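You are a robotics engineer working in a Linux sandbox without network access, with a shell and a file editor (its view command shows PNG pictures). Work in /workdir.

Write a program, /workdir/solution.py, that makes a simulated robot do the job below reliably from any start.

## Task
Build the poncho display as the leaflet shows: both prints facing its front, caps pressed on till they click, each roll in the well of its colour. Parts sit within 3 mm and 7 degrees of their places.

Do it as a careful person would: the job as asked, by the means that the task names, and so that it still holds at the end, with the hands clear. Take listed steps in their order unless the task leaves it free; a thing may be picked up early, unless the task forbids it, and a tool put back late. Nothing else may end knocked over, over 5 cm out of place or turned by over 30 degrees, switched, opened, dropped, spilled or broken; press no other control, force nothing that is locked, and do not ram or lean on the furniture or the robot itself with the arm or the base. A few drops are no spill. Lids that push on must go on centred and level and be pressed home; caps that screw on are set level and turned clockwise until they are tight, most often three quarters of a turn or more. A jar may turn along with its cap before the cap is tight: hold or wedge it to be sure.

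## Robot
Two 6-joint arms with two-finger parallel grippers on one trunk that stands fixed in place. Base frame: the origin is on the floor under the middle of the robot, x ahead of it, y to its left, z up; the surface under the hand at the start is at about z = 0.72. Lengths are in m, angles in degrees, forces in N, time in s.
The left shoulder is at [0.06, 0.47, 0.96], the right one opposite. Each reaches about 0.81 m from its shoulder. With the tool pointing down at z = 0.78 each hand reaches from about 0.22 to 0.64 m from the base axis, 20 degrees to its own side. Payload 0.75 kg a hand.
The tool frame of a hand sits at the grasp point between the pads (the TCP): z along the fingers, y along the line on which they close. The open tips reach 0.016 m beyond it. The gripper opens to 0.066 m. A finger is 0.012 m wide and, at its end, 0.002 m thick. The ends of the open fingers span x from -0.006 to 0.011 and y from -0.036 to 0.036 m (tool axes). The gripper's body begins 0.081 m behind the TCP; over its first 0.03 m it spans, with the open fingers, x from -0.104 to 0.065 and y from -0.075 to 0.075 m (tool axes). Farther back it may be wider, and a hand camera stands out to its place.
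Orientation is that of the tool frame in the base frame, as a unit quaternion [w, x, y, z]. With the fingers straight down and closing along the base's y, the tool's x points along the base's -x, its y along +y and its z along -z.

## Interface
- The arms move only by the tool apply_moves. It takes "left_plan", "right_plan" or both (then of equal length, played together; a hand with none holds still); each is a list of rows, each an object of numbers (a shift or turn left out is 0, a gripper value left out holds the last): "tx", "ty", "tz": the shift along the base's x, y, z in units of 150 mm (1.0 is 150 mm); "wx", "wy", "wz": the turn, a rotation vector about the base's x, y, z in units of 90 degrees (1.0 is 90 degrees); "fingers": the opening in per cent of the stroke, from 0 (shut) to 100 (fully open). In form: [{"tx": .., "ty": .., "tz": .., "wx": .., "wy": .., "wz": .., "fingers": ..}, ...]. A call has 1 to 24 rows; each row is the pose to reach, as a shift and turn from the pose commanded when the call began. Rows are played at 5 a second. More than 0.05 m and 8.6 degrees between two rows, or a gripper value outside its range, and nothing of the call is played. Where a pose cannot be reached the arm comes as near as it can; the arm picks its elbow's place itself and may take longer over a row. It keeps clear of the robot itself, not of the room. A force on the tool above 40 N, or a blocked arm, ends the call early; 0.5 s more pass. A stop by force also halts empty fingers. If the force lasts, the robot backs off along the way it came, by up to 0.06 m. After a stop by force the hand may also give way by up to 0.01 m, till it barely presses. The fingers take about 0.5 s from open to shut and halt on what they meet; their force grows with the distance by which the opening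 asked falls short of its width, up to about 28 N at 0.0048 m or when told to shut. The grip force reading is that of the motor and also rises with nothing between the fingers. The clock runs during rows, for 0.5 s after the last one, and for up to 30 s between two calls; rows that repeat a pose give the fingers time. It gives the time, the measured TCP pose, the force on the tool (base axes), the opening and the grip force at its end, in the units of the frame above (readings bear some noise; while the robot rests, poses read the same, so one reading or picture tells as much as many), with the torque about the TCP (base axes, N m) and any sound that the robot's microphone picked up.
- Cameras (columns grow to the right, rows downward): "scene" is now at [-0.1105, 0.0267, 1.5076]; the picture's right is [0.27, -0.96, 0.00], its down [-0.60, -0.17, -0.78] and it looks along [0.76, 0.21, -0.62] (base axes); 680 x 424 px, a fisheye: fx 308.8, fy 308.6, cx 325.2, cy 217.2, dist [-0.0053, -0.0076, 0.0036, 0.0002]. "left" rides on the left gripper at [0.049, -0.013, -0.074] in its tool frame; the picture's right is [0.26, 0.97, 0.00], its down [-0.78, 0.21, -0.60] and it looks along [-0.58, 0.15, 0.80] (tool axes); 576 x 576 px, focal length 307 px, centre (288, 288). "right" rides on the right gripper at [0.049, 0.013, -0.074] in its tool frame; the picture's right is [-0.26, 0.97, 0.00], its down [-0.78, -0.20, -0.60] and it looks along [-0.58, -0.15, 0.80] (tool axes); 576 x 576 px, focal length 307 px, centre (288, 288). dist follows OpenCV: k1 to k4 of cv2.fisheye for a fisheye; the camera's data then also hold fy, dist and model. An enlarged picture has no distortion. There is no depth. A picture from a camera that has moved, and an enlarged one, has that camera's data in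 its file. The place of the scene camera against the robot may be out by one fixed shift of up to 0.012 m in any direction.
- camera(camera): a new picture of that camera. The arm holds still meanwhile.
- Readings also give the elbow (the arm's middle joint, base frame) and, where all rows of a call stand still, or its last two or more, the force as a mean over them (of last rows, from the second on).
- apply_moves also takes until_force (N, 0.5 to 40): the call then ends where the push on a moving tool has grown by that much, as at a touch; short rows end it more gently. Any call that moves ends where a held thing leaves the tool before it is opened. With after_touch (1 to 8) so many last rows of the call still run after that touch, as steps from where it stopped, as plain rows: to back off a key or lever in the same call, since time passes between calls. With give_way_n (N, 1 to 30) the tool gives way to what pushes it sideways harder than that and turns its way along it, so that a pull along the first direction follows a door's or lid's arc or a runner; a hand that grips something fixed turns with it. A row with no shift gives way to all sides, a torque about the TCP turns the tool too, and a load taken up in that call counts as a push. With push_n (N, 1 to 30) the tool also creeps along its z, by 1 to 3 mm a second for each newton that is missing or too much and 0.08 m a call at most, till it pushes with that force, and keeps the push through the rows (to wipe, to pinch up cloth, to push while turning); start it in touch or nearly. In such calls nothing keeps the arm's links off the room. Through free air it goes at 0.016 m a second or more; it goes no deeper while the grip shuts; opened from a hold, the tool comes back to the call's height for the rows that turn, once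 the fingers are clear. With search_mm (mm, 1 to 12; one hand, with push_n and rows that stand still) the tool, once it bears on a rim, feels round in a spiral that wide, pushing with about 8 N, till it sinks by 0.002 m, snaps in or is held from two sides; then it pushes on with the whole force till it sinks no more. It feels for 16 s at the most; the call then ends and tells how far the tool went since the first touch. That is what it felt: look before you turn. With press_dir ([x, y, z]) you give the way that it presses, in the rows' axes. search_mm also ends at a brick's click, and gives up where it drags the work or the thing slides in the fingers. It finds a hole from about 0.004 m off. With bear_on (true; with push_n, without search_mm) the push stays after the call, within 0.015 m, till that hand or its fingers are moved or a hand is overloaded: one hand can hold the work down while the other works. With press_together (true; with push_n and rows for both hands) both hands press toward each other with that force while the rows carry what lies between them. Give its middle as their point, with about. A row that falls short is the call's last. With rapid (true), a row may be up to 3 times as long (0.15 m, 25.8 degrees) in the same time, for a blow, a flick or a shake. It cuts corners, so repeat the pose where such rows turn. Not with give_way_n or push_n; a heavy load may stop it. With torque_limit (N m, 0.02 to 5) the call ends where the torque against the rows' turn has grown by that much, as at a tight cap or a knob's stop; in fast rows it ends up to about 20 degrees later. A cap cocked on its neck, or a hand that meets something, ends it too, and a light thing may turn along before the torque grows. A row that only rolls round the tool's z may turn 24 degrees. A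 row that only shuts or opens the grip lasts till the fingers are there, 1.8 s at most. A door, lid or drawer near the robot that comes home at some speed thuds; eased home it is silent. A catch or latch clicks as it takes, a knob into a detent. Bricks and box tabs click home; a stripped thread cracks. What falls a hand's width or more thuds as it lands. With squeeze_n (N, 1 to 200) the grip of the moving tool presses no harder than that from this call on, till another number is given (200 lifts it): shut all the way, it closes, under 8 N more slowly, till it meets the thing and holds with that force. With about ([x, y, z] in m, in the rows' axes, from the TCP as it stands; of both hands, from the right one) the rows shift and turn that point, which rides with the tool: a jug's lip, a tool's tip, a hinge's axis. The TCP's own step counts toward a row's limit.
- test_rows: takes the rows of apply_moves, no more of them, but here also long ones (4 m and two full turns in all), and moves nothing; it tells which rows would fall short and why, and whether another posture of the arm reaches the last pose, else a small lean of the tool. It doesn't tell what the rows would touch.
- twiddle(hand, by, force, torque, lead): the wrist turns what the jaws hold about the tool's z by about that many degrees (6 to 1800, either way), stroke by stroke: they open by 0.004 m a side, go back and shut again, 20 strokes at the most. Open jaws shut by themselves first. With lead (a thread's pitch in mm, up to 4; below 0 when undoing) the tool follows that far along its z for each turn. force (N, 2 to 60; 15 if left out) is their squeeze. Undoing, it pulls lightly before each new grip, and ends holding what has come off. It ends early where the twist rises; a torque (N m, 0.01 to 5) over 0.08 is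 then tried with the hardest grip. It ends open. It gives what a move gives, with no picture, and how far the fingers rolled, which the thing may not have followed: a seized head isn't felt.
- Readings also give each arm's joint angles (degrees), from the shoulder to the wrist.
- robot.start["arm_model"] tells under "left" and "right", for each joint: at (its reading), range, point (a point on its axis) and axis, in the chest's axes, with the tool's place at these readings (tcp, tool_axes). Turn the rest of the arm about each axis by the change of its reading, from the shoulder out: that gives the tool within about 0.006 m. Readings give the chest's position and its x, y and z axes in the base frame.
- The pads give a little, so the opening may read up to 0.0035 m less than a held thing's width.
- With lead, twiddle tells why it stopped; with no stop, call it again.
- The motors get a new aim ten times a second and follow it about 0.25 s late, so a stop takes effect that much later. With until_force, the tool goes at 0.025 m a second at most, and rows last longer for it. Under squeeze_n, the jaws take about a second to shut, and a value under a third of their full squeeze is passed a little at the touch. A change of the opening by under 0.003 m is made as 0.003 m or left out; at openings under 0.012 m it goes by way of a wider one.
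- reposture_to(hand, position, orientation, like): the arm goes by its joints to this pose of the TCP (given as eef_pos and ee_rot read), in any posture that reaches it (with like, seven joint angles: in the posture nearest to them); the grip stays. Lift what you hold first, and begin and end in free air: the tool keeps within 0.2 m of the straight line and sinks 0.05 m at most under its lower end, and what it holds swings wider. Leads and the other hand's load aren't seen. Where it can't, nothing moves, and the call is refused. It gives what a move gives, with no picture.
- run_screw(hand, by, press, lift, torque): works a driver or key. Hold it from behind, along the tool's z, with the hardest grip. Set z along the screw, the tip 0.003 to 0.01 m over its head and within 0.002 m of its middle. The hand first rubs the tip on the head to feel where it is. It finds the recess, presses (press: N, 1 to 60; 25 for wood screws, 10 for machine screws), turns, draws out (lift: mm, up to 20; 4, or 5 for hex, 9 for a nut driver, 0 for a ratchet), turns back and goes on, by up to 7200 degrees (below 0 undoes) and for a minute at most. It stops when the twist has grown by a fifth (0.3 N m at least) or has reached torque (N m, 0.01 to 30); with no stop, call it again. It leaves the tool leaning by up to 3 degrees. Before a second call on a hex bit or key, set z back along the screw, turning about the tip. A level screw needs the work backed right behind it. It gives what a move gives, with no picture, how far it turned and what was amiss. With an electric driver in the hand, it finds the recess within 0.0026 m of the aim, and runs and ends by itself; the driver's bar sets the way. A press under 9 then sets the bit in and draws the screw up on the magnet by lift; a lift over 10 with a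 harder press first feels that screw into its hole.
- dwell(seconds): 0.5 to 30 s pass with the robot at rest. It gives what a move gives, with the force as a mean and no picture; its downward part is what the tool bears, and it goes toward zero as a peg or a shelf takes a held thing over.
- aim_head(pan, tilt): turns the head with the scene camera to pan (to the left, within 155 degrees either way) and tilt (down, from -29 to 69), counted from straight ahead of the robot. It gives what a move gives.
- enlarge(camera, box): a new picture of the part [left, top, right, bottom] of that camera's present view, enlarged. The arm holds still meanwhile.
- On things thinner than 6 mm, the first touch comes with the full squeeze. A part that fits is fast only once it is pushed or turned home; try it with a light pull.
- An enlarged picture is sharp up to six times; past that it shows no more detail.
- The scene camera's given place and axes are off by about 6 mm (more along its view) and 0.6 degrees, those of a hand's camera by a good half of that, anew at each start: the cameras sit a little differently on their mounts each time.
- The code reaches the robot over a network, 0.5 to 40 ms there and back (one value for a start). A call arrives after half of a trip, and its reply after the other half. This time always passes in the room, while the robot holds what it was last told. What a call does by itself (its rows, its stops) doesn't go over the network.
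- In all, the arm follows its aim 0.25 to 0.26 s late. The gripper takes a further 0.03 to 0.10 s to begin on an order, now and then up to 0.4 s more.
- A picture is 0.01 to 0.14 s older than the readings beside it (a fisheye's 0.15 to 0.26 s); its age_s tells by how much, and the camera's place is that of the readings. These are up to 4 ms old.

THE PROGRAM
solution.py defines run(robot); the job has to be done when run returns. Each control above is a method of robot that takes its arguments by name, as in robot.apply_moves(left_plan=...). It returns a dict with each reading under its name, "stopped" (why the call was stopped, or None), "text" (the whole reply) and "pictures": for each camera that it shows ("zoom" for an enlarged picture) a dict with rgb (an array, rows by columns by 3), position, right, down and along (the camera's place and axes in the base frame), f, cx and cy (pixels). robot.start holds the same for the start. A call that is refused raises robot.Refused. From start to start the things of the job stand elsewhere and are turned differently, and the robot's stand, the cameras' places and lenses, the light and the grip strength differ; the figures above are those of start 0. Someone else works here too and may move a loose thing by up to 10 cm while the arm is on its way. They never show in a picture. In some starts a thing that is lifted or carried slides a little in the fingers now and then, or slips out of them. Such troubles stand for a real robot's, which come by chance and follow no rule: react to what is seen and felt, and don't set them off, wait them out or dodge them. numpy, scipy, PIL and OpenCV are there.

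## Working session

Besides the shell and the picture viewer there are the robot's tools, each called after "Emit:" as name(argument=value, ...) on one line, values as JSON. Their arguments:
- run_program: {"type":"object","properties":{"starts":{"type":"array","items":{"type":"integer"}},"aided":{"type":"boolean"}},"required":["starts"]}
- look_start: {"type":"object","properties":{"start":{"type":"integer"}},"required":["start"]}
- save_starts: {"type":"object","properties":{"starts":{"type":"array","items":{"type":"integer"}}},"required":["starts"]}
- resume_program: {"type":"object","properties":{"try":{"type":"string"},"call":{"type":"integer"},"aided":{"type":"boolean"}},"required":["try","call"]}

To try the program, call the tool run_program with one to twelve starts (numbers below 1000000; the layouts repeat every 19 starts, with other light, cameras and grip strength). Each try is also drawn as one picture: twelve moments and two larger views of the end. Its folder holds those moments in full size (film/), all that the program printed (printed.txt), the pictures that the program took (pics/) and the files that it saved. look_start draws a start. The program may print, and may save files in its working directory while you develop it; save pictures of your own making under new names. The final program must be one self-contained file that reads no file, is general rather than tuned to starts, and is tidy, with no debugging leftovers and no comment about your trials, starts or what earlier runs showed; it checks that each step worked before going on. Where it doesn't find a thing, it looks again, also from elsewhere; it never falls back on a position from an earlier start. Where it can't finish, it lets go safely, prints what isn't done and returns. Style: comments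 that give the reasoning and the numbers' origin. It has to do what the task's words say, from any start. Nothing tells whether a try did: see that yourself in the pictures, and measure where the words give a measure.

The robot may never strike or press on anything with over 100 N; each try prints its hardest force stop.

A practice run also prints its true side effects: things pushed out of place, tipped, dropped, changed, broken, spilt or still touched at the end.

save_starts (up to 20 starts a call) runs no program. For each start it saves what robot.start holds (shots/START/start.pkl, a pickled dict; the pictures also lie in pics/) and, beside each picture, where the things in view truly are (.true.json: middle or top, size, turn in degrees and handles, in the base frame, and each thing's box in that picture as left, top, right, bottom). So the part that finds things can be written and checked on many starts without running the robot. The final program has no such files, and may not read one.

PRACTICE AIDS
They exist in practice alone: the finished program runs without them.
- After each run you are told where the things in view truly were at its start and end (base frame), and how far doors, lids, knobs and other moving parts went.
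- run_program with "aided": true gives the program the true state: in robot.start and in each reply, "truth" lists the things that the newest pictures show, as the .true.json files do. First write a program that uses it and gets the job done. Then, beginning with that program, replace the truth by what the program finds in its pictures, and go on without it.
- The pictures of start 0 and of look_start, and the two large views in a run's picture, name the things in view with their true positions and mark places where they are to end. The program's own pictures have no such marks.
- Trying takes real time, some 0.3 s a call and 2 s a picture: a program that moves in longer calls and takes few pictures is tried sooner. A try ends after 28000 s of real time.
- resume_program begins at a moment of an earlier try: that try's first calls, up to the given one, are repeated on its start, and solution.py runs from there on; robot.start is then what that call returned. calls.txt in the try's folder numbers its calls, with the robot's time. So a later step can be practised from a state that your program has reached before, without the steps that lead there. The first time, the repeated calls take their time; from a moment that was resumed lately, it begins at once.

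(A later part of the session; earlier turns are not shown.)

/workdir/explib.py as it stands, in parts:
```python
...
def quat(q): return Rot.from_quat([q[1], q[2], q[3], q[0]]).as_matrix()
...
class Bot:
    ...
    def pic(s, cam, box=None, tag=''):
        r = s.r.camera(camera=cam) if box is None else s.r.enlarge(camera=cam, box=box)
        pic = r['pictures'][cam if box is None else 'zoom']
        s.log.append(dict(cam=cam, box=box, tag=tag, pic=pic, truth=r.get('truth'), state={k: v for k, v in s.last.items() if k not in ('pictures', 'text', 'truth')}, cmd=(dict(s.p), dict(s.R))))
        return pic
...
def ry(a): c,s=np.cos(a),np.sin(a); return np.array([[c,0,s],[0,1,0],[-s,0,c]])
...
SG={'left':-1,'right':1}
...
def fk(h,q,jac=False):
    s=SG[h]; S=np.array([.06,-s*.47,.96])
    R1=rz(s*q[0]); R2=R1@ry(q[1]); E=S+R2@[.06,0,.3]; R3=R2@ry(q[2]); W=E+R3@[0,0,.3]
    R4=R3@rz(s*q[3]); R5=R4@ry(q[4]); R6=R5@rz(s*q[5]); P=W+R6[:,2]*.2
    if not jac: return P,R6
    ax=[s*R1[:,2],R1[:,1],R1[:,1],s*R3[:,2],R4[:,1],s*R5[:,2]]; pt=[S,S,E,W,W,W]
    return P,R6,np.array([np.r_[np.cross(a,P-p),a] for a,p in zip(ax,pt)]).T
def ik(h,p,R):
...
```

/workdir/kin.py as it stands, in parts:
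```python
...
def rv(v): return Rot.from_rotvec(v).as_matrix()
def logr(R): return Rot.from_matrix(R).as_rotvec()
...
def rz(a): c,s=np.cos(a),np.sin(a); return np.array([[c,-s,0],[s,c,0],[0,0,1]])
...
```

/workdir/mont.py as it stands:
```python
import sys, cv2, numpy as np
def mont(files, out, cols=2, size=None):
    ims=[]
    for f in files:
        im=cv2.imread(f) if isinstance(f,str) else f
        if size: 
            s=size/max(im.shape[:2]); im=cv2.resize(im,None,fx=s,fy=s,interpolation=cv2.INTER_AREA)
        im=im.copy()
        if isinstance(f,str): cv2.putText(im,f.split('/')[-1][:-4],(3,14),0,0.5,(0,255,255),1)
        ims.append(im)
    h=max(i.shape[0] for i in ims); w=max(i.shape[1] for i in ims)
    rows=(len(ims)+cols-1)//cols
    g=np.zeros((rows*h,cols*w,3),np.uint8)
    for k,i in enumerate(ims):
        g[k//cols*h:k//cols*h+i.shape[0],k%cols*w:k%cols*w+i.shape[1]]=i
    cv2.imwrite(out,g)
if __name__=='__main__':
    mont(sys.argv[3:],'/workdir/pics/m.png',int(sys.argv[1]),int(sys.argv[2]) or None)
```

Emit:
run_program(starts=[5,9,13], aided=true)

```text
start 5: the program ran to its end; ended at 95 s after 132 calls; force stops 0; side effects: none; picture: runs/006_start5/film.png
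truly, at the start (base frame, m): display plinth middle [0.439, -0.01, 0.749], turned -90.0 degrees; display sign middle [0.395, -0.23, 0.797], turned -180.0 degrees; shelf strip middle [0.274, -0.011, 0.749], turned -90.0 degrees; grooved post middle [0.471, -0.31, 0.812], turned -180.0 degrees; grooved post middle [0.386, -0.31, 0.812], turned -180.0 degrees; red poncho roll middle [0.287, 0.229, 0.776], turned -90.0 degrees; orange poncho roll middle [0.467, 0.23, 0.776], turned -90.0 degrees; yellow poncho roll middle [0.377, 0.23, 0.776], turned -90.0 degrees; green poncho roll middle [0.287, 0.319, 0.776], turned -90.0 degrees; blue poncho roll middle [0.467, 0.32, 0.776], turned -90.0 degrees; purple poncho roll middle [0.377, 0.32, 0.776], turned -90.0 degrees; drop cap middle [0.29, -0.296, 0.746], turned 90.0 degrees; drop cap middle [0.291, -0.366, 0.746], turned 90.0 degrees; grey parts board middle [0.389, -0.01, 0.733], turned -90.0 degrees
truly, at the end (base frame, m): display plinth middle [0.439, -0.01, 0.749], turned -90.0 degrees; display sign middle [0.395, -0.23, 0.797], turned -180.0 degrees; shelf strip middle [0.274, -0.011, 0.749], turned -90.0 degrees; grooved post middle [0.471, -0.31, 0.812], turned -180.0 degrees; grooved post middle [0.386, -0.31, 0.812], turned -180.0 degrees; red poncho roll middle [0.287, 0.229, 0.776], turned -90.0 degrees; orange poncho roll middle [0.467, 0.23, 0.776], turned -90.0 degrees; yellow poncho roll middle [0.377, 0.23, 0.776], turned -90.0 degrees; green poncho roll middle [0.287, 0.319, 0.776], turned -90.0 degrees; blue poncho roll middle [0.467, 0.32, 0.776], turned -90.0 degrees; purple poncho roll middle [0.377, 0.32, 0.776], turned -90.0 degrees; drop cap middle [0.29, -0.296, 0.746], turned 90.0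 degrees; drop cap middle [0.291, -0.366, 0.746], turned 90.0 degrees
9469] err mm [ 1.4 -1.5 -3.1] deg [-0.3  0.5  0.2] F [-0.3, 1.1, 4.5] T [-0.2, 0.24, 0.02] w 0.066 0.0 q [54.7, 20.7, 0.0, 83.4, 0.2, 76.4, 54.4]
rep t 54.4 p [0.2963 0.2532 0.9957] err mm [-3.7  3.2 -4.3] deg [ 0.7  0.8 -0.1] F [-5.0, 5.4, -2.8] T [0.04, 0.24, 0.01] w 0.066 0.1 q [42.6, -5.2, 0.0, 108.4, 0.0, 77.9, 42.4]
 t 55.9 p [0.3164 0.1017 0.9443] err mm [-2.6  1.7 -5.7] deg [ 0.7  0.5 -0.1] F [-6.4, 9.8, -1.3] T [-0.25, -0.04, 0.01] w 0.066 0.1 q [55.1, 20.7, 0.0, 83.9, 0.0, 76.3, 55.0]
 t 58.0 p [0.3581 0.0825 0.9143] err mm [ -0.9   2.5 -15.7] deg [1.6 1.1 0.3] F [8.8, -11.2, -1.8] T [0.27, 0.07, -0.04] w 0.066 0.1 q [53.7, 18.8, 0.0, 94.9, -4.2, 48.6, 11.2]
 t 60.0 p [0.417  0.1229 0.933 ] err mm [-2.   2.9 -7. ] deg [ 1.1  0.8 -0.1] F [-9.9, 7.1, -1.3] T [-0.05, -0.28, 0.03] w 0.066 0.2 q [38.1, 22.9, 0.0, 84.8, 17.4, 62.1, -58.5]
 t 61.3 p [0.3869 0.1518 0.973 ] err mm [ -2.1   1.8 -17. ] deg [1.7 1.4 0.2] F [1.2, -1.0, -5.7] T [-0.24, -0.1, 0.01] w 0.066 0.0 q [44.4, 21.8, 0.0, 76.5, -0.3, 83.9, -45.5]
 t 63.3 p [0.4163 0.2008 0.9264] err mm [ -2.7   0.8 -13.6] deg [1.  1.6 0.4] F [10.1, -10.1, -1.4] T [0.14, 0.2, 0.1] w 0.066 0.1 q [41.4, 21.4, 0.0, 86.9, -10.2, 73.2, -90.3]
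 t 67.4 p [0.3477 0.1475 0.9325] err mm [ 58.7  47.5 -17.5] deg [-3.3 -6.2 86.4] F [6.2, -7.3, -1.5] T [0.08, 0.16, 0.06] w 0.066 0.0 q [51.0, 16.0, 0.0, 93.6, -6.3, 67.8, -175.4]
 t 68.1 p [0.3472 0.1449 0.9328] err mm [  8.2 124.9   2.8] deg [-29.6   4.7 127.2] F [2.3, -2.6, -1.3] T [0.1, 0.22, 0.05] w 0.066 0.1 q [51.6, 16.0, 0.0, 93.6, -7.2, 67.5, -175.3]
 t 68.9 p [0.3476 0.1451 0.9311] err mm [ 8.6 45.1  1.1] deg [-50.5  40.8 160.8] F [8.0, -10.5, -0.8] T [0.16, 0.23, 0.07] w 0.066 0.0 q [51.6, 16.0, 0.0, 94.1, -7.4, 66.8, -175.3]
 t 69.6 p [0.3479 0.1445 0.9311] err mm [-71.1  44.5   1.1] deg [  27.4  -50.1 -133.3] F [9.4, -10.4, -0.3] T [0.15, 0.2, 0.05] w 0.066 0.1 q [51.7, 16.0, 0.0, 94.1, -7.6, 66.5, -175.3]
 t 72.8 p [0.2187 0.1956 0.9366] err mm [-70.3  45.6   6.6] deg [  28.1   30.1 -140.5] F [6.3, -10.2, -0.5] T [0.22, -0.02, -0.07] w 0.066 0.0 q [57.6, 6.4, 0.0, 107.6, 3.8, 80.5, -84.6]
 t 74.8 p [0.2161 0.1953 1.0275] err mm [-72.9  45.3   7.5] deg [ -53.7   50.2 -125.2] F [-7.7, 8.8, -1.9] T [-0.08, -0.26, 0.03] w 0.066 0.0 q [51.1, 21.3, 0.0, 81.0, 18.1, 125.4, -108.6]
 t 76.1 p [0.2452 0.1459 0.9586] err mm [-73.8  45.9   8.6] deg [ -44.5   28.8 -135.4] F [0.9, -0.5, 3.5] T [0.21, 0.07, -0.15] w 0.066 0.1 q [48.9, 26.6, 0.0, 81.2, 22.5, 106.3, -94.5]

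start 9: the program ran to its end; ended at 97 s after 132 calls; force stops 0; side effects: none; picture: runs/006_start9/film.png
truly, at the start (base frame, m): display plinth middle [0.446, 0.01, 0.749], turned -91.0 degrees; display sign middle [0.396, -0.209, 0.797], turned 179.0 degrees; shelf strip middle [0.281, 0.014, 0.749], turned -91.0 degrees; grooved post middle [0.469, -0.29, 0.812], turned 179.0 degrees; grooved post middle [0.384, -0.288, 0.812], turned 179.0 degrees; red poncho roll middle [0.301, 0.254, 0.776], turned -91.0 degrees; orange poncho roll middle [0.481, 0.25, 0.776], turned -91.0 degrees; yellow poncho roll middle [0.391, 0.252, 0.776], turned -91.0 degrees; green poncho roll middle [0.303, 0.344, 0.776], turned -91.0 degrees; blue poncho roll middle [0.483, 0.34, 0.776], turned -91.0 degrees; purple poncho roll middle [0.393, 0.342, 0.776], turned -91.0 degrees; drop cap middle [0.298, -0.264, 0.746], turned 138.0 degrees; drop cap middle [0.288, -0.341, 0.746], turned 89.0 degrees; grey parts board middle [0.396, 0.012, 0.733], turned -91.0 degrees; poncho display leaflet middle [0.734, -0.112, 0.853], turned -98.0 degrees
truly, at the end (base frame, m): display plinth middle [0.446, 0.01, 0.749], turned -91.0 degrees; display sign middle [0.396, -0.209, 0.797], turned 179.0 degrees; shelf strip middle [0.281, 0.014, 0.749], turned -91.0 degrees; grooved post middle [0.469, -0.29, 0.812], turned 179.0 degrees; grooved post middle [0.384, -0.288, 0.812], turned 179.0 degrees; red poncho roll middle [0.301, 0.254, 0.776], turned -91.0 degrees; orange poncho roll middle [0.481, 0.25, 0.776], turned -91.0 degrees; yellow poncho roll middle [0.391, 0.252, 0.776], turned -91.0 degrees; green poncho roll middle [0.303, 0.344, 0.776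], turned -91.0 degrees; blue poncho roll middle [0.483, 0.34, 0.776], turned -91.0 degrees; purple poncho roll middle [0.393, 0.342, 0.776], turned -91.0 degrees; drop cap middle [0.298, -0.264, 0.746], turned 138.0 degrees; drop cap middle [0.288, -0.341, 0.746], turned 89.0 degrees
err mm [-1.  -2.2 -3.2] deg [-0.3  0.3 -0.1] F [0.5, -0.1, 3.7] T [-0.12, 0.23, 0.01] w 0.066 0.1 q [54.1, 21.2, 0.0, 82.7, 0.2, 76.7, 54.2]
rep t 55.9 p [0.2967 0.2545 0.9949] err mm [-3.3  4.5 -5.1] deg [ 1.   0.9 -0.1] F [-6.3, 5.9, -3.0] T [0.19, 0.1, -0.06] w 0.066 0.0 q [42.4, -5.0, 0.0, 108.4, -0.1, 78.0, 42.3]
 t 57.6 p [0.325  0.1037 0.9445] err mm [-1.   3.7 -5.5] deg [ 1.   0.5 -0.1] F [-7.2, 11.3, -1.8] T [-0.14, -0.2, -0.06] w 0.066 0.1 q [54.2, 21.4, 0.0, 82.7, -0.1, 77.0, 54.0]
 t 59.8 p [0.3638 0.0818 0.9143] err mm [ -2.2   1.8 -15.7] deg [1.8 1.2 0.2] F [7.4, -11.0, -1.1] T [0.24, 0.09, -0.02] w 0.066 0.0 q [53.2, 19.6, 0.0, 93.6, -4.0, 49.3, 10.4]
 t 61.8 p [0.4227 0.1232 0.9323] err mm [-3.3  3.2 -7.7] deg [0.9 0.8 0.1] F [-11.0, 7.9, -2.0] T [-0.04, -0.3, 0.03] w 0.066 0.1 q [37.6, 23.6, 0.0, 83.9, 17.5, 62.3, -59.0]
 t 63.2 p [0.3945 0.1519 0.9701] err mm [ -1.5   1.9 -19.9] deg [1.8 1.9 0.2] F [-0.2, 0.7, -6.2] T [-0.24, -0.08, 0.03] w 0.066 0.1 q [43.5, 23.4, 0.0, 74.6, 0.0, 84.7, -46.3]
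 t 65.1 p [0.4242 0.1998 0.9269] err mm [ -1.8  -0.2 -13.1] deg [ 1.1  1.4 -0. ] F [11.5, -10.8, -0.6] T [0.08, 0.22, 0.05] w 0.066 0.1 q [40.9, 22.5, 0.0, 85.1, -10.3, 73.7, -91.2]
 t 69.1 p [0.3562 0.1478 0.9328] err mm [ 60.2  47.8 -17.2] deg [-3.7 -6.  87.7] F [2.3, -3.3, -2.3] T [-0.26, -0.09, 0.01] w 0.066 0.1 q [50.0, 16.8, 0.0, 92.4, -6.1, 67.9, -175.2]
 t 69.8 p [0.3555 0.1453 0.9331] err mm [  9.5 125.3   3.1] deg [-30.1   5.  128.2] F [5.1, -6.3, 0.0] T [0.08, 0.24, 0.07] w 0.066 0.1 q [50.6, 16.7, 0.0, 92.5, -7.0, 67.5, -175.2]
 t 70.6 p [0.3552 0.1452 0.9326] err mm [ 9.2 45.2  2.6] deg [-51.4  40.6 161.4] F [9.2, -10.9, 0.2] T [0.12, 0.25, 0.07] w 0.066 0.1 q [50.9, 16.7, 0.0, 92.6, -7.5, 67.3, -175.2]
 t 71.4 p [0.3556 0.1449 0.9309] err mm [-70.4  44.9   0.9] deg [  28.   -50.1 -132.4] F [9.4, -12.0, -0.3] T [0.13, 0.21, 0.07] w 0.066 0.1 q [50.9, 16.7, 0.0, 93.0, -7.6, 66.6, -175.2]
 t 74.6 p [0.2281 0.1947 0.9356] err mm [-67.9  44.7   5.6] deg [  28.3   30.6 -139.3] F [7.7, -9.8, 0.2] T [0.26, 0.02, -0.06] w 0.066 0.1 q [56.6, 7.5, 0.0, 106.3, 3.2, 80.9, -84.4]
 t 76.4 p [0.2233 0.1936 1.026 ] err mm [-72.7  43.6   6. ] deg [ -51.9   49.2 -124.3] F [-8.3, 10.5, -3.4] T [-0.01, -0.22, 0.06] w 0.066 0.0 q [50.6, 22.0, 0.0, 79.6, 17.5, 125.2, -107.4]
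 t 77.7 p [0.2554 0.1418 0.9562] err mm [-70.6  41.8   6.2] deg [ -43.    28.5 -134.6] F [-0.5, 1.3, 3.1] T [0.27, 0.05, -0.13] w 0.066 0.1 q [48.4, 28.2, 0.0, 78.6, 21.9, 106.6, -93.5]

start 13: the program ran to its end; ended at 93 s after 132 calls; force stops 0; side effects: none; picture: runs/006_start13/film.png
truly, at the start (base frame, m): display plinth middle [0.454, -0.01, 0.749], turned -91.0 degrees; display sign middle [0.406, -0.23, 0.797], turned 179.0 degrees; shelf strip middle [0.289, -0.008, 0.749], turned -91.0 degrees; grooved post middle [0.479, -0.311, 0.812], turned 179.0 degrees; grooved post middle [0.394, -0.31, 0.812], turned 179.0 degrees; red poncho roll middle [0.308, 0.232, 0.776], turned -91.0 degrees; orange poncho roll middle [0.488, 0.229, 0.776], turned -91.0 degrees; yellow poncho roll middle [0.398, 0.23, 0.776], turned -91.0 degrees; green poncho roll middle [0.309, 0.322, 0.776], turned -91.0 degrees; blue poncho roll middle [0.489, 0.319, 0.776], turned -91.0 degrees; purple poncho roll middle [0.399, 0.32, 0.776], turned -91.0 degrees; drop cap middle [0.3, -0.293, 0.746], turned 89.0 degrees; drop cap middle [0.291, -0.34, 0.746], turned 8.0 degrees; grey parts board middle [0.404, -0.01, 0.733], turned -91.0 degrees; poncho display leaflet middle [0.728, -0.01, 0.853], turned -92.0 degrees
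truly, at the end (base frame, m): display plinth middle [0.454, -0.01, 0.749], turned -91.0 degrees; display sign middle [0.406, -0.23, 0.797], turned 179.0 degrees; shelf strip middle [0.289, -0.008, 0.749], turned -91.0 degrees; grooved post middle [0.479, -0.311, 0.812], turned 179.0 degrees; grooved post middle [0.394, -0.31, 0.812], turned 179.0 degrees; red poncho roll middle [0.308, 0.232, 0.776], turned -91.0 degrees; orange poncho roll middle [0.488, 0.229, 0.776], turned -91.0 degrees; yellow poncho roll middle [0.398, 0.23, 0.776], turned -91.0 degrees; green poncho roll middle [0.309, 0.322, 0.776], turned -91.0 degrees; blue poncho roll middle [0.489, 0.319, 0.776], turned -91.0 degrees; purple poncho roll middle [0.399, 0.32, 0.776], turned -91.0 degrees; drop cap middle [0.3, -0.293, 0.746], turned 89.0 degrees; drop cap middle [0.291, -0.34, 0.746], turned 8.0 degrees
r mm [-0.5 -0.4 -1.1] deg [-0.2  0.2  0.1] F [2.0, 0.7, 3.9] T [-0.15, 0.26, 0.0] w 0.0659 0.1 q [53.4, 22.2, 0.0, 80.6, 0.2, 77.5, 53.2]
rep t 53.7 p [0.2963 0.254  0.9947] err mm [-3.7  4.  -5.3] deg [ 0.8  1.1 -0.2] F [-6.3, 6.6, -2.2] T [0.11, 0.28, 0.04] w 0.0659 0.1 q [42.3, -5.0, 0.0, 108.3, 0.3, 78.1, 42.0]
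 t 55.4 p [0.3318 0.1021 0.9444] err mm [-2.2  2.1 -5.6] deg [0.7 0.7 0. ] F [-6.8, 10.4, -2.5] T [-0.35, -0.1, 0.01] w 0.0659 0.0 q [53.5, 22.3, 0.0, 81.3, 0.2, 77.3, 53.4]
 t 57.5 p [0.3729 0.0813 0.9145] err mm [ -1.1   1.3 -15.5] deg [1.8 1.2 0.1] F [8.1, -12.1, -1.3] T [0.29, 0.14, -0.02] w 0.0659 0.0 q [52.3, 20.6, 0.0, 92.0, -3.5, 49.8, 9.0]
 t 59.4 p [0.4325 0.1227 0.933 ] err mm [-1.5  2.7 -7. ] deg [1.  0.5 0.2] F [-10.5, 7.8, -2.5] T [-0.09, -0.36, 0.07] w 0.0659 0.0 q [37.1, 25.0, 0.0, 81.4, 17.2, 63.2, -59.1]
 t 60.7 p [0.4039 0.1517 0.971 ] err mm [ -0.1   1.7 -19. ] deg [1.5 1.9 0.2] F [1.6, -0.1, -6.8] T [-0.29, -0.16, -0.01] w 0.0659 0.0 q [42.7, 24.7, 0.0, 72.5, 0.1, 85.3, -47.2]
 t 62.6 p [0.4327 0.1993 0.925 ] err mm [ -1.3  -0.7 -15. ] deg [1.4 1.6 0.3] F [11.6, -9.9, 0.4] T [0.11, 0.29, 0.11] w 0.0659 0.1 q [40.3, 24.1, 0.0, 82.9, -10.4, 74.5, -91.8]
 t 66.3 p [0.3662 0.1494 0.9311] err mm [ 62.2  49.4 -18.9] deg [-3.6 -6.  88.9] F [6.6, -6.9, -1.9] T [-0.06, 0.08, 0.03] w 0.0659 0.0 q [48.9, 17.8, 0.0, 91.2, -6.1, 68.1, -175.0]
 t 67.0 p [0.365  0.1482 0.9315] err mm [ 11.  128.2   1.5] deg [-29.9   5.  130. ] F [2.7, -1.1, -0.7] T [0.09, 0.19, 0.05] w 0.0659 0.0 q [49.2, 17.8, 0.0, 91.2, -6.4, 68.1, -175.2]
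 t 67.7 p [0.3646 0.1472 0.9309] err mm [10.6 47.2  0.9] deg [-51.8  40.4 162.8] F [9.0, -11.1, 0.1] T [0.15, 0.31, 0.06] w 0.0659 0.1 q [49.6, 17.8, 0.0, 91.4, -7.2, 67.6, -175.2]
 t 68.5 p [0.3648 0.1473 0.9294] err mm [-69.2  47.3  -0.6] deg [  27.9  -49.3 -131.1] F [9.4, -11.3, 0.3] T [0.19, 0.27, 0.08] w 0.0659 0.1 q [49.6, 17.8, 0.0, 91.7, -7.3, 67.1, -175.2]
 t 71.6 p [0.2368 0.1955 0.9361] err mm [-67.2  45.5   6.1] deg [  28.1   30.5 -138.1] F [6.9, -9.3, -0.8] T [0.16, -0.01, -0.07] w 0.0659 0.0 q [55.3, 8.1, 0.0, 105.4, 3.2, 81.0, -84.4]
 t 73.3 p [0.234  0.1958 1.0233] err mm [-70.   45.8   3.3] deg [ -50.8   48.9 -123.1] F [-8.2, 9.5, -1.8] T [-0.07, -0.29, 0.02] w 0.0659 0.0 q [49.4, 23.0, 0.0, 78.5, 16.6, 125.4, -107.1]
 t 74.7 p [0.2642 0.1477 0.9549] err mm [-69.8  47.7   4.9] deg [ -42.3   28.9 -132.8] F [-7.0, 7.7, 1.1] T [0.16, 0.01, -0.12] w 0.0659 0.0 q [47.2, 28.5, 0.0, 78.3, 21.3, 106.9, -92.7]
```

```bash
cd /workdir; cat > vis0.py <<'EOF'
import numpy as np, cv2, pickle
from kin import *
def pose(R=np.eye(3), t=(0,0,0)):
    T=np.eye(4); T[:3,:3]=R; T[:3,3]=t; return T
def inv(T): return pose(T[:3,:3].T, -T[:3,:3].T@T[:3,3])
def app(T,P): return P@T[:3,:3].T+T[:3,3]
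def twist(x): return pose(rv(x[3:]),x[:3])
class View:
    def __init__(s,pic):
        s.rgb=pic['rgb']; s.f=pic['f']; s.c=np.array([pic['cx'],pic['cy']])-.5
        U,_,V=np.linalg.svd(np.column_stack([pic['right'],pic['down'],pic['along']]))
        s.T=pose(U@V,pic['position']); s.img=cv2.GaussianBlur(s.rgb.astype(np.float32),(0,0),.8)
    def px(s,C): return C[:,:2]/C[:,2:]*s.f+s.c
def seg(a,b,step=.003):
    a,b=np.array(a,float),np.array(b,float); L=np.linalg.norm(b-a); n=max(2,int(L/step))
    k=(np.arange(n)+.5)/n; k=.5+(k-.5)*max(.4,1-.003/L)
    return np.c_[a+k[:,None]*(b-a),np.tile((b-a)/L,(n,1))]
def loop(P,step=.003): return np.vstack([seg(P[i],P[(i+1)%len(P)],step) for i in range(len(P))])
def rect(x,y,w,h,z=0): return loop([(x-w/2,y-h/2,z),(x+w/2,y-h/2,z),(x+w/2,y+h/2,z),(x-w/2,y+h/2,z)])
def circ(x,y,z,r,n=36):
    a=np.arange(n)*2*np.pi/n; return np.c_[x+r*np.cos(a),y+r*np.sin(a),0*a+z,-np.sin(a),np.cos(a),0*a]
def plinth_edges(g=None):
    g=g if g is not None else G0
    return np.vstack([rect(0,0,.33,g[0])]+[circ((i-2.5)*g[1],g[2],g[10],g[3]) for i in range(6)]+[rect(s*g[4],g[5],g[6],g[6]) for s in(-1,1)]+[rect(0,g[7],g[8],g[9])])
G0=np.array([.144,.05,-.012,.0246,.14,.05,.023,-.058,.202,.006,0])
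def measure(v,Tcb,E,reach,mask=None):
    C=app(Tcb,E[:,:3]); p=v.px(C); t=v.px(app(Tcb,E[:,:3]+1e-4*E[:,3:6]))-p; t/=np.linalg.norm(t,axis=1)[:,None]+1e-12
    n=np.c_[t[:,1],-t[:,0]]; h,w=v.rgb.shape[:2]
    ok=(C[:,2]>.02)&(p.min(1)>3)&(p[:,0]<w-4)&(p[:,1]<h-4)
    if mask is not None:
        pi=np.clip(p,0,[w-1,h-1]).astype(int); ok&=~mask[pi[:,1],pi[:,0]]
    idx=np.flatnonzero(ok); p,n,t=p[idx],n[idx],t[idx]
    d=np.arange(-reach-2,reach+2.01,.5)
    prof=0
    for a in(-1.5,0,1.5):
        m=(p[:,None]+d[None,:,None]*n[:,None]+a*t[:,None]).astype(np.float32)
        prof=prof+cv2.remap(v.img,m[...,0],m[...,1],cv2.INTER_LINEAR,borderMode=cv2.BORDER_REPLICATE)/3
    g=np.linalg.norm(prof[:,4:]-prof[:,:-4],axis=2); d=d[2:-2]
    pk=(g[:,1:-1]>=g[:,:-2])&(g[:,1:-1]>g[:,2:])&(g[:,1:-1]>6)
    sc=np.where(pk,np.minimum(g[:,1:-1],30)*np.exp(-.5*(d[1:-1]/(.6*reach))**2),0)
    k=sc.argmax(1)+1; r=np.arange(len(k)); a,b,c=g[r,k-1],g[r,k],g[r,k+1]
    off=d[k]+.25*(a-c)/np.minimum(a-2*b+c,-1e-6)
    f=sc.max(1)>0
    return idx[f],(p+off[:,None]*n)[f],n[f],len(idx)
def coarse(v,Tcb,E,reach,mask=None):
    C=app(Tcb,E[:,:3]); p=v.px(C); t=v.px(app(Tcb,E[:,:3]+1e-4*E[:,3:6]))-p; t/=np.linalg.norm(t,axis=1)[:,None]+1e-12
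    h,w=v.rgb.shape[:2]; ok=(C[:,2]>.02)&(p.min(1)>3)&(p[:,0]<w-4)&(p[:,1]<h-4); p,t=p[ok],t[ok]
    im=cv2.GaussianBlur(v.img,(0,0),1.5); gx,gy=cv2.Sobel(im,-1,1,0)/8,cv2.Sobel(im,-1,0,1)/8
    a,b=(gx*gx-gy*gy).sum(2),2*(gx*gy).sum(2); m=np.hypot(a,b)+6
    a,b=a/m,b/m
    if mask is not None: a[mask]=0;b[mask]=0
    a,b=np.pad(a,reach),np.pad(b,reach); S=0
    for (x,y),(tx,ty) in zip(np.round(p).astype(int),t):
        S=S+a[y:y+2*reach+1,x:x+2*reach+1]*(ty*ty-tx*tx)-b[y:y+2*reach+1,x:x+2*reach+1]*2*tx*ty
    y,x=np.unravel_index(np.argmax(S),S.shape)
    c=np.r_[(p.mean(0)-v.c)/v.f,1]; c2=c+np.r_[(x-reach)/v.f,(y-reach)/v.f,0]
    w_=np.cross(c,c2)/np.linalg.norm(c)/np.linalg.norm(c2)
    return pose(rv(w_))@Tcb
def fit6(v,Tcb,E,mask=None,reaches=(10,10,6,6,4,3,2,2)):
    for r in reaches:
        idx,q,n,N=measure(v,Tcb,E,r,mask)
        for it in range(3):
            C=app(Tcb,E[idx,:3]); res=((q-v.px(C))*n).sum(1)
            g=np.c_[n,-(n*C[:,:2]).sum(1)/C[:,2]]*v.f/C[:,2:]
            J=np.c_[g,np.cross(C,g)]; w=1/(1+(res/(r/6))**2)
            x=np.linalg.solve(J.T@(J*w[:,None])+np.diag([1e4]*3+[4e2]*3),J.T@(w*res)); Tcb=twist(x)@Tcb
    return Tcb,(np.abs(res)<1).sum()/N,np.median(np.abs(res)),N
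def draw(v,Tcb,E,col=(255,255,0),im=None):
    im=v.rgb.copy() if im is None else im
    C=app(Tcb,E[:,:3])
    for x,y in v.px(C[C[:,2]>.01]):
        if abs(x)<5000 and abs(y)<5000: cv2.circle(im,(int(round(x*16)),int(round(y*16))),10,col,-1,cv2.LINE_AA,4)
    return im
EOF
cat > a1.py <<'EOF'
from vis0 import *
import json,sys
from mont import mont
E=plinth_edges(); out={}
for s in (5,9,13):
    L=pickle.load(open(f'runs/006_start{s}/log.pkl','rb'))
    t=[t for t in json.load(open(f'shots/{s}/pics/000_scene.true.json'))['things'] if 'plinth' in t['name']][0]
    Tp=pose(rz(np.radians(t['yaw'])),[*t['centre'][:2],.769])
    masks={}
    for h in('left','right'):
        st=np.array([e['pic']['rgb'].max(2) for e in L if e['cam']==h and e['tag']=='pose'])
        m=(np.percentile(st,90,axis=0)<85).astype(np.uint8); masks[h]=cv2.dilate(cv2.morphologyEx(m,cv2.MORPH_OPEN,np.ones((5,5))),np.ones((9,9)))>0
    ims=[];res=[]
    for e in L:
        if e['pic'] is None: res.append((e,None,0)); continue
        v=View(e['pic']); m=masks.get(e['cam'])
        T0=inv(v.T)@Tp
        try:
            T=coarse(v,T0,E,45,m); T,fr,md,N=fit6(v,T,E,m)
        except Exception as ex: res.append((e,None,0)); continue
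        Tc=Tp@inv(T)
        e['Tread']=v.T
        res.append((e,Tc,fr if N>100 else 0))
        if e['tag']!='sweep' and s==5:
            D=Tc[:3,:3]@v.T[:3,:3].T
            print(s,e['cam'],f'{fr:.2f} {md:.2f} {N}','dp',np.round((Tc-v.T)[:3,3]*1e3,1),'dw',np.round(np.degrees(logr(D)),1),'in cam',np.round(np.degrees(logr(v.T[:3,:3].T@Tc[:3,:3])),1))
            ims.append(draw(v,T,E,im=draw(v,T0,E,(255,0,0)))[...,::-1])
    for e,_,_ in res: e['pic']=None
    out[s]=res
    if s==5: mont(ims[:6],'pics/m.png',3,500)
pickle.dump(out,open('cal.pkl','wb'))
EOF
python3 a1.py
```

```text
5 scene 0.99 0.14 724 dp [ 0.5 -2.5 -8.3] dw [-0.1 -0.1 -0.5] in cam [0.1 0.4 0.3]
5 right 0.99 0.20 440 dp [ 3.   1.3 -1.5] dw [-1.6 -1.4 -0.7] in cam [-1.8 -1.4 -0.1]
5 right 0.99 0.23 585 dp [ 1.9  2.6 -0.4] dw [-1.1 -1.1 -0.3] in cam [-0.4 -1.1 -1. ]
5 right 0.97 0.12 661 dp [-1.1  3.4 -0. ] dw [-2.  -0.7 -0.5] in cam [ 1.7 -1.2 -0.6]
5 right 0.97 0.10 712 dp [-1.2  3.5 -0.3] dw [-1.9 -1.7 -1. ] in cam [ 1.3 -2.4 -0.4]
5 right 1.00 0.10 521 dp [-1.7  3.8  1.7] dw [-1.7 -1.6 -0.6] in cam [ 2.3 -0.7  0.3]
5 right 0.99 0.23 282 dp [ 3.7  1.7 -1.4] dw [-1.9 -1.2 -0.8] in cam [-2.2 -0.4  0.7]
5 right 0.98 0.28 628 dp [3.8 2.  0.9] dw [-0.6 -1.6 -0.7] in cam [-1.7 -0.6  0.1]
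5 right 0.99 0.23 674 dp [0.6 3.6 0.5] dw [-0.5 -0.6  0.3] in cam [-0.2  0.1 -0.8]
5 right 0.98 0.11 509 dp [-2.4  3.5 -0.7] dw [-1.9  0.1  0.2] in cam [ 1.9 -0.2 -0.3]
5 right 0.99 0.26 483 dp [4.  2.4 1.3] dw [-0.2 -1.5 -0. ] in cam [-1.5  0.2  0.1]
5 right 0.99 0.16 374 dp [ 2.   1.5 -3. ] dw [-1.9 -1.7 -1. ] in cam [-1.5 -2.3  0. ]
5 right 0.99 0.19 465 dp [ 3.1  1.2 -1.6] dw [-1.6 -1.4 -0.8] in cam [-1.8 -1.5 -0.1]
5 left 0.41 0.73 353 dp [-14.3 -19.5 -23.3] dw [ 3.4 -1.3  2.3] in cam [-2.1  3.7 -0.1]
5 left 0.28 1.08 582 dp [-0.6  1.   1.9] dw [-1.   1.2  2.2] in cam [ 0.4  0.9 -2.5]
5 left 0.97 0.18 682 dp [2.2 7.5 2.5] dw [-4.9  3.5  4. ] in cam [-4.3  0.3 -5.9]
5 left 0.67 0.31 704 dp [ 5.6 -3.7 21.4] dw [-1.7  4.8  3.1] in cam [-0.5 -2.4 -5.4]
5 left 0.64 0.57 489 dp [-6.6  6.2 -2.5] dw [-3.6  1.6  3.8] in cam [-3.9  2.1 -3.2]
5 left 1.00 0.15 122 dp [ 7.  22.7 -0.9] dw [-6.6  4.5  4.3] in cam [-0.4  9.   0.7]
5 left 1.00 0.11 127 dp [ 8.5 20.3 -0.4] dw [-6.   4.8  4.4] in cam [-1.   8.8  0.4]
5 left 1.00 0.13 130 dp [ 9.4 21.5 -0.3] dw [-6.2  5.   4.4] in cam [-1.   9.   0.5]
5 left 0.99 0.14 134 dp [ 9.8 20.2 -0.5] dw [-5.9  5.1  4.4] in cam [-1.3  8.9  0.3]
```

View /workdir/pics/m.png

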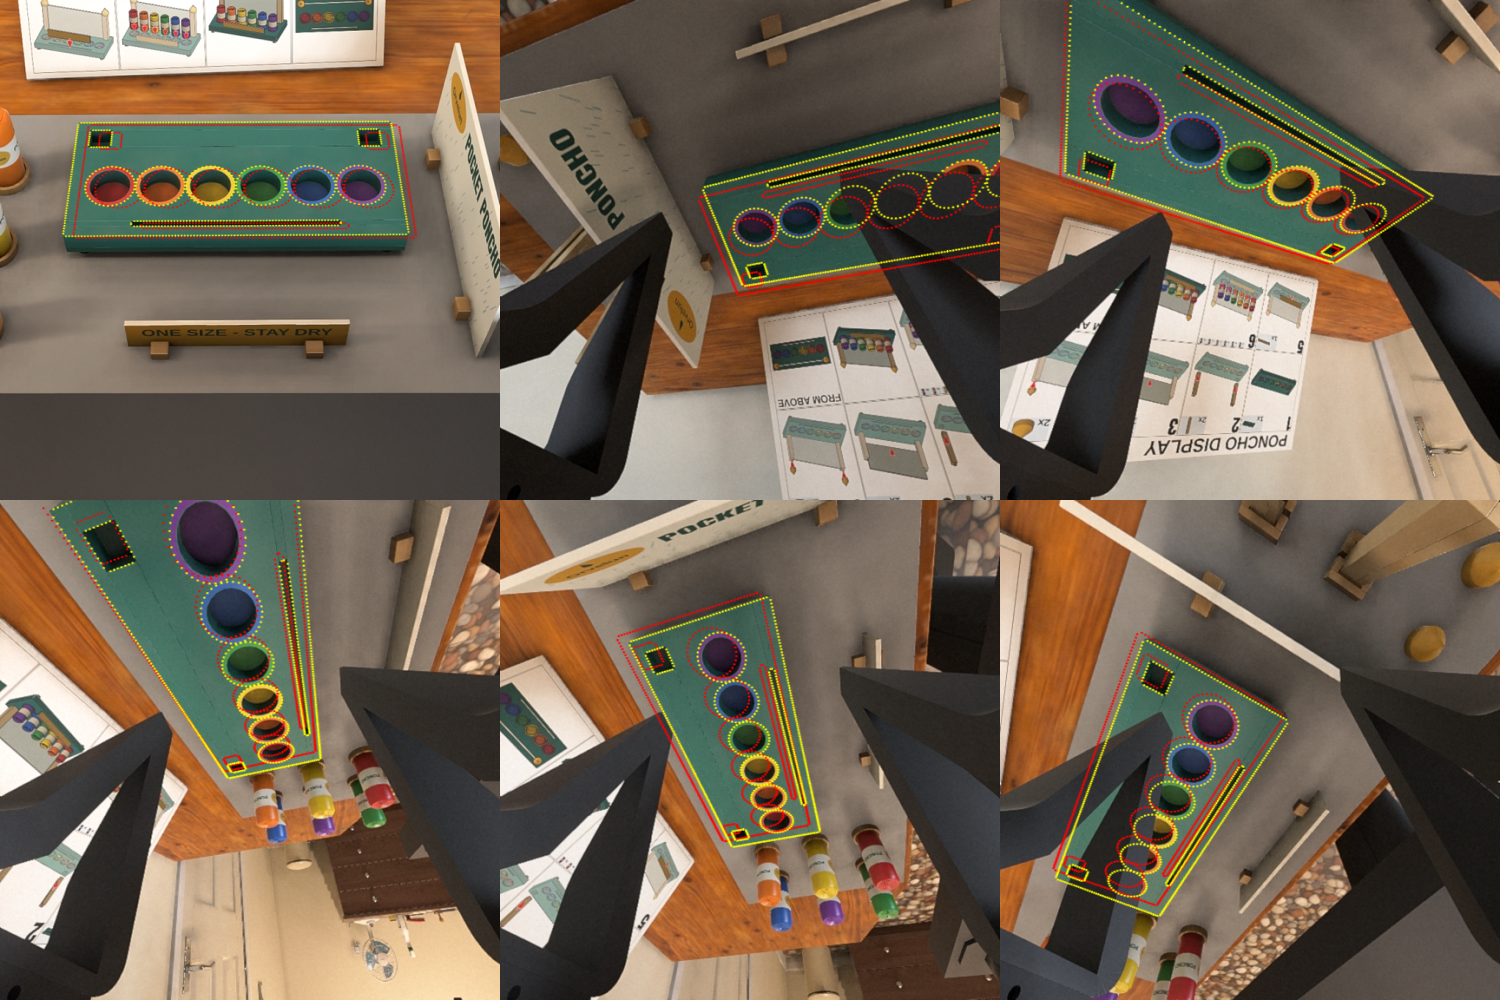

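```bash
cd /workdir; python3 - <<'EOF'
s=open('a1.py').read()
s=s.replace("T=coarse(v,T0,E,45,m); T,fr,md,N=fit6(v,T,E,m)","T,fr,md,N=max((fit6(v,coarse(v,pose(rz(a))@T0,E,60,m),E,m) for a in ((0,-.05,.05,-.1,.1) if e['tag']!='sweep' else (0,-.07,.07))),key=lambda r:r[1]*r[3])")
s=s.replace("if e['tag']!='sweep' and s==5:","if 0:").replace("if s==5: mont","if 0: mont")
open('a1.py','w').write(s)
EOF
python3 a1.py; cat > a2.py <<'EOF'
from vis0 import *
from scipy.optimize import least_squares
out=pickle.load(open('cal.pkl','rb'))
def grav(h,q):
    a2,a3=q[1],q[1]+q[2]; P,R,J=fk(h,q,True)
    # torque-like shapes
    W=P-.2*R[:,2]; G=P-.11*R[:,2]
    def tq(i,X,S): return np.cross(X-S,[0,0,-1])@J[3:,i]
    S=np.array([.06,-SG[h]*.47,.96]); E=S+rz(SG[h]*q[0])@ry(q[1])@[.06,0,.3]
    m=[(.8,S+.7*(E-S)),(.75,(E+W)/2),(.95,G)]
    return 9.81*np.array([0,sum(k*tq(1,X,S) for k,X in m),sum(k*tq(2,X,E) for k,X in m[1:]),.95*tq(3,G,W),.95*tq(4,G,W),0])
for s,res in out.items():
  for h in('right','left'):
    D=[(e,Tc) for e,Tc,fr in res if e['cam']==h and fr>.9]
    def rd(e):
        Tt=pose(quat(e['state'][h+'_ee_rot']),e['state'][h+'_eef_pos']); return Tt
    M=np.mean([inv(rd(e))@e['Tread'] for e,_ in D],0); U,_,V=np.linalg.svd(M[:3,:3]); M[:3,:3]=U@V
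    Q=[]
    for e,Tc in D:
        Tt=e['Tread']@inv(M); q=ik(h,Tt[:3,3],Tt[:3,:3]); Q.append(q)
    def r(x,use):
        o=[]
        for (e,Tc),q in zip(D,Q):
            P,R=fk(h,q+x[:6]+use*x[15:21]*grav(h,q)*.01)
            T=pose(R,P)@twist(x[6:12])@M
            B=pose(t=[.44,0,0])@pose(rz(x[14]),[x[12],x[13],0])@pose(t=[-.44,0,0])
            Tc2=B@Tc
            w=1 if e['tag']=='pose' else .3
            o.append(w*np.r_[(T-Tc2)[:3,3]*1e3,np.degrees(logr(T[:3,:3]@Tc2[:3,:3].T))*4])
        return np.r_[np.ravel(o),x[:6]/.1,x[6:9]/.01,x[9:12]/.1,x[12:14]/.001,x[14]/.01,x[15:21]/3]
    for use in(0,1):
        x=least_squares(r,np.zeros(21),args=(use,)).x; o=r(x,use)[:len(D)*6].reshape(-1,6); k=np.array([e['tag']=='pose' for e,_ in D])
        print(s,h,k.sum(),'dq',np.round(np.degrees(x[:6]),1),'mount',np.round(x[6:9]*1e3,1),np.round(np.degrees(x[9:12]),1),'flex',np.round(x[15:21],2)[1:5],'rms mm',np.round(np.sqrt((o[k,:3]**2).mean()),2),'deg',np.round(np.sqrt((o[k,3:]**2).mean())/4,2))
    if s==5 and h=='right':
        print(np.round(M,4))
        for (e,Tc),q in zip(D,Q):
            Tt=Tc@inv(twist(x[6:12])@M); qt=ik(h,Tt[:3,3],Tt[:3,:3]); qc=ik(h,e['cmd'][0][h],e['cmd'][1][h])
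            print(e['tag'][0],'q',np.round(np.degrees(q),1),'lead',np.round(np.degrees(qc-q),2),'true-read',np.round(np.degrees(qt-q),2))
EOF
python3 a2.py
```

```text
5 right 12 dq [ 0.6  0.1 -0.1 -2.1  0.3  0.9] mount [-2.  -0.3  0.5] [0.2 0.2 0.9] flex [0. 0. 0. 0.] rms mm 0.67 deg 0.13
5 right 12 dq [ 0.6  0.3 -0.4 -2.1  0.3  0.9] mount [-2.1 -0.3  0.5] [0.2 0.1 0.9] flex [-0.05  0.13  0.11 -0.22] rms mm 0.67 deg 0.13
[[-0.257  -0.7753 -0.577   0.0488]
 [ 0.9664 -0.2066 -0.1529  0.0132]
 [-0.0007 -0.5969  0.8023 -0.0735]
 [ 0.      0.      0.      1.    ]]
p q [54.9 20.3 84.7  0.1 76.  54.7] lead [ 0.14 -0.02 -1.35 -0.09  0.33  0.27] true-read [ 0.58  0.25 -0.47 -2.13  0.48  0.92]
p q [54.  18.8 95.  -4.6 48.6 11.6] lead [-0.26 -1.8  -0.19  0.66 -0.14 -0.76] true-read [ 0.46  0.22 -0.24 -1.97  0.19  0.64]
p q [ 38.3  22.6  85.6  17.6  61.4 -58.5] lead [-0.16 -0.38 -0.97  0.24  0.28 -0.28] true-read [ 0.7   0.31 -0.41 -2.26  0.37  1.09]
p q [ 44.2  22.3  76.2   0.1  83.9 -45.7] lead [ 0.01 -1.93 -0.67 -0.07  0.24 -0.1 ] true-read [ 0.72  0.18 -0.09 -2.25  0.07  1.13]
p q [ 41.6  21.6  86.7 -10.4  73.2 -90.2] lead [-0.27 -1.85  0.02 -0.01 -0.06 -0.38] true-read [ 0.76  0.48 -0.71 -2.19  0.77  1.07]
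p q [ 58.1  18.9  88.1   0.1  75.  103.1] lead [ 0.18 -1.72  0.06 -0.05 -0.23  0.16] true-read [ 0.59  0.91 -1.66 -2.06  1.6   0.99]
p q [ 64.9  30.9  73.7 -19.1  69.2  70.9] lead [-0.03 -0.16 -1.08 -0.31 -0.22 -0.21] true-read [ 0.41  0.31 -0.64 -1.91  0.5   0.51]
p q [ 56.2   7.1 118.8 -25.   17.8  32.7] lead [-0.16 -1.44  0.01  0.93 -0.22 -1.23] true-read [ 0.51  0.28 -0.23 -1.89  0.1   0.6 ]
p q [ 34.1  21.5  96.1  45.1  48.1 -82.4] lead [-0.2  -0.27 -0.67  0.4   0.21 -0.46] true-read [ 0.72  0.36 -0.44 -2.35  0.26  1.16]
p q [ 68.1   5.  116.1 -35.3  53.2  87.8] lead [-0.02 -0.09 -0.87  0.05  0.15  0.14] true-read [ 0.45  0.24 -0.29 -2.04  0.19  0.64]
p q [51.9 12.5 83.1  5.  93.7 31.7] lead [-0.15 -0.04 -1.21  0.24  0.41 -0.  ] true-read [ 0.62  0.05  0.04 -2.15  0.01  0.98]
p q [54.7 20.6 83.5  0.2 76.3 54.5] lead [ 0.31 -0.32 -0.14 -0.18  0.04  0.53] true-read [ 0.56  0.25 -0.46 -2.14  0.49  0.96]
s q [55.2 21.1 83.6  0.2 76.4 55.4] lead [ 0.24 -0.48 -0.57  0.23  0.34  0.01] true-read [ 0.62  0.32 -0.58 -2.16  0.58  0.99]
s q [55.6 21.4 83.5  0.6 76.8 55.6] lead [ 0.23 -0.31 -0.89  0.24  0.38  0.17] true-read [ 0.67  0.33 -0.47 -2.35  0.45  1.1 ]
s q [56.  21.8 83.1  1.  77.4 55.9] lead [ 0.23 -0.31 -0.87  0.21  0.17  0.29] true-read [ 0.57  0.27 -0.53 -2.13  0.52  0.96]
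s q [56.4 22.  82.8  1.5 77.6 56.2] lead [ 0.18 -0.19 -0.96  0.11  0.37  0.38] true-read [ 0.56  0.32 -0.58 -2.14  0.59  0.99]
s q [57.  22.5 82.4  1.7 78.1 57.2] lead [ 0.04 -0.23 -1.02  0.32  0.28 -0.14] true-read [ 0.57  0.32 -0.58 -2.12  0.55  0.98]
s q [57.4 22.8 82.1  2.1 78.3 57.4] lead [-0.03 -0.14 -1.08  0.28  0.52  0.05] true-read [ 0.59  0.33 -0.59 -2.12  0.6   1.04]
s q [57.8 23.2 81.6  2.6 78.8 57.7] lead [-0.03 -0.12 -1.04  0.18  0.32  0.13] true-read [ 0.65  0.36 -0.56 -2.23  0.51  1.11]
s q [57.7 23.2 81.6  2.5 78.7 57.6] lead [-0.28 -0.51 -0.61 -0.07  0.05 -0.16] true-read [ 0.59  0.38 -0.63 -2.12  0.59  1.02]
s q [57.1 23.2 81.6  2.2 78.7 57. ] lead [-0.07 -0.93 -0.2  -0.22 -0.34 -0.03] true-read [ 0.62  0.34 -0.59 -2.12  0.57  1.03]
s q [56.8 23.2 81.7  1.6 78.2 56.8] lead [-0.16 -1.32  0.07  0.01 -0.25 -0.18] true-read [ 0.57  0.29 -0.61 -2.1   0.68  1.01]
s q [56.4 23.  82.5  1.3 77.5 56.4] lead [-0.17 -1.58 -0.31 -0.12  0.04 -0.22] true-read [ 0.62  0.31 -0.47 -2.2   0.42  1.06]
s q [55.9 22.9 82.6  1.  77.5 56.1] lead [-0.1  -1.86  0.02 -0.21 -0.34 -0.31] true-read [ 0.61  0.35 -0.54 -2.19  0.49  1.05]
s q [55.5 22.3 83.2  0.6 76.7 55.3] lead [-0.11 -1.64 -0.19 -0.17  0.05  0.12] true-read [ 0.64  0.26 -0.38 -2.19  0.4   1.07]
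s q [55.2 22.  83.4  0.2 76.5 55.1] lead [-0.17 -1.8  -0.03 -0.24 -0.16 -0.06] true-read [ 0.54  0.22 -0.42 -2.07  0.49  0.89]
s q [54.9 21.5 84.3 -0.4 75.8 55. ] lead [-0.32 -1.65 -0.5   0.05  0.13 -0.38] true-read [ 0.56  0.22 -0.39 -2.11  0.43  0.92]
s q [54.2 21.2 84.4 -0.5 75.6 54.3] lead [ 0.06 -1.72 -0.25 -0.33  0.01 -0.12] true-read [ 0.6   0.27 -0.46 -2.12  0.5   0.98]
s q [54.5 21.1 84.6 -0.5 75.4 54.6] lead [ 0.11 -1.28 -0.81  0.06  0.53 -0.04] true-read [ 0.54  0.24 -0.49 -2.08  0.54  0.89]
s q [55.  21.1 84.2 -0.2 76.3 55.1] lead [-0.02 -0.87 -0.77  0.22  0.11 -0.07] true-read [ 0.55  0.22 -0.38 -2.16  0.46  0.89]
s q [55.5 21.1 84.1  0.1 76.4 55.4] lead [-0.05 -0.44 -1.14  0.33  0.4   0.05] true-read [ 0.55  0.29 -0.47 -2.17  0.44  0.96]
s q [55.8 21.3 83.5  0.6 76.9 55.9] lead [ 0.05 -0.28 -0.92  0.19  0.24 -0.09] true-read [ 0.64  0.3  -0.44 -2.26  0.46  1.11]
s q [56.1 21.6 83.4  1.1 76.9 56.1] lead [ 0.13 -0.17 -1.22  0.07  0.63  0.15] true-read [ 0.55  0.26 -0.48 -2.1   0.5   0.94]
s q [56.5 22.  82.9  1.4 77.6 56.4] lead [ 0.1  -0.2  -1.12  0.23  0.39  0.16] true-read [ 0.56  0.27 -0.54 -2.13  0.56  0.96]
5 left 8 dq [-2.3 -2.   2.9  7.  -2.2  1.1] mount [-1.5 -1.6  0.4] [-0.2  1.1 -1.1] flex [0. 0. 0. 0.] rms mm 5.62 deg 1.36
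5 left 8 dq [-2.2 -4.3  3.1  6.8 -2.1  1.3] mount [-1.6 -2.   1.1] [-0.1  1.  -1.3] flex [ 0.51 -0.05  3.7  -4.03] rms mm 5.65 deg 1.33
9 right 11 dq [-0.3  0.3 -0.6 -0.3  2.1 -0.8] mount [-5.9 -3.4  2.5] [ 0.1 -0.1 -0.8] flex [0. 0. 0. 0.] rms mm 0.59 deg 0.09
9 right 11 dq [-0.3  0.4 -0.3 -0.3  2.1 -0.8] mount [-5.9 -3.4  2.6] [ 0.1 -0.1 -0.8] flex [-0.03 -0.13  0.09  0.29] rms mm 0.57 deg 0.1
9 left 9 dq [-0.6 -0.9  0.9  2.9 -1.7  1.2] mount [ 0.8 -2.1  5.1] [ 0.2 -0.2 -1.2] flex [0. 0. 0. 0.] rms mm 0.82 deg 0.18
9 left 9 dq [-0.6 -0.3  0.2  2.9 -1.7  1.2] mount [ 0.8 -2.1  5. ] [ 0.2 -0.2 -1.2] flex [-0.13  0.34 -0.01 -0.09] rms mm 0.83 deg 0.17
13 right 12 dq [-0.  -0.4  0.4  0.3 -0.6  0.8] mount [ 5.4 -1.1 -1.9] [ 0.1 -0.3  0.8] flex [0. 0. 0. 0.] rms mm 0.5 deg 0.09
13 right 12 dq [-0.  -0.3 -0.4  0.4 -0.6  0.8] mount [ 5.3 -1.1 -1.8] [ 0.1 -0.3  0.8] flex [-0.03  0.36  0.31  0.29] rms mm 0.47 deg 0.09
13 left 9 dq [-0.9  0.5 -0.8  1.5  1.6  0.4] mount [2.  1.9 0.7] [-0.1 -1.2 -0.4] flex [0. 0. 0. 0.] rms mm 1.58 deg 0.41
13 left 9 dq [-0.9  5.1 -2.2  1.5  1.4  0.4] mount [ 2.   1.7 -0.7] [-0.  -1.1 -0.4] flex [-1.04  0.61 -0.61  0.63] rms mm 1.51 deg 0.36
```

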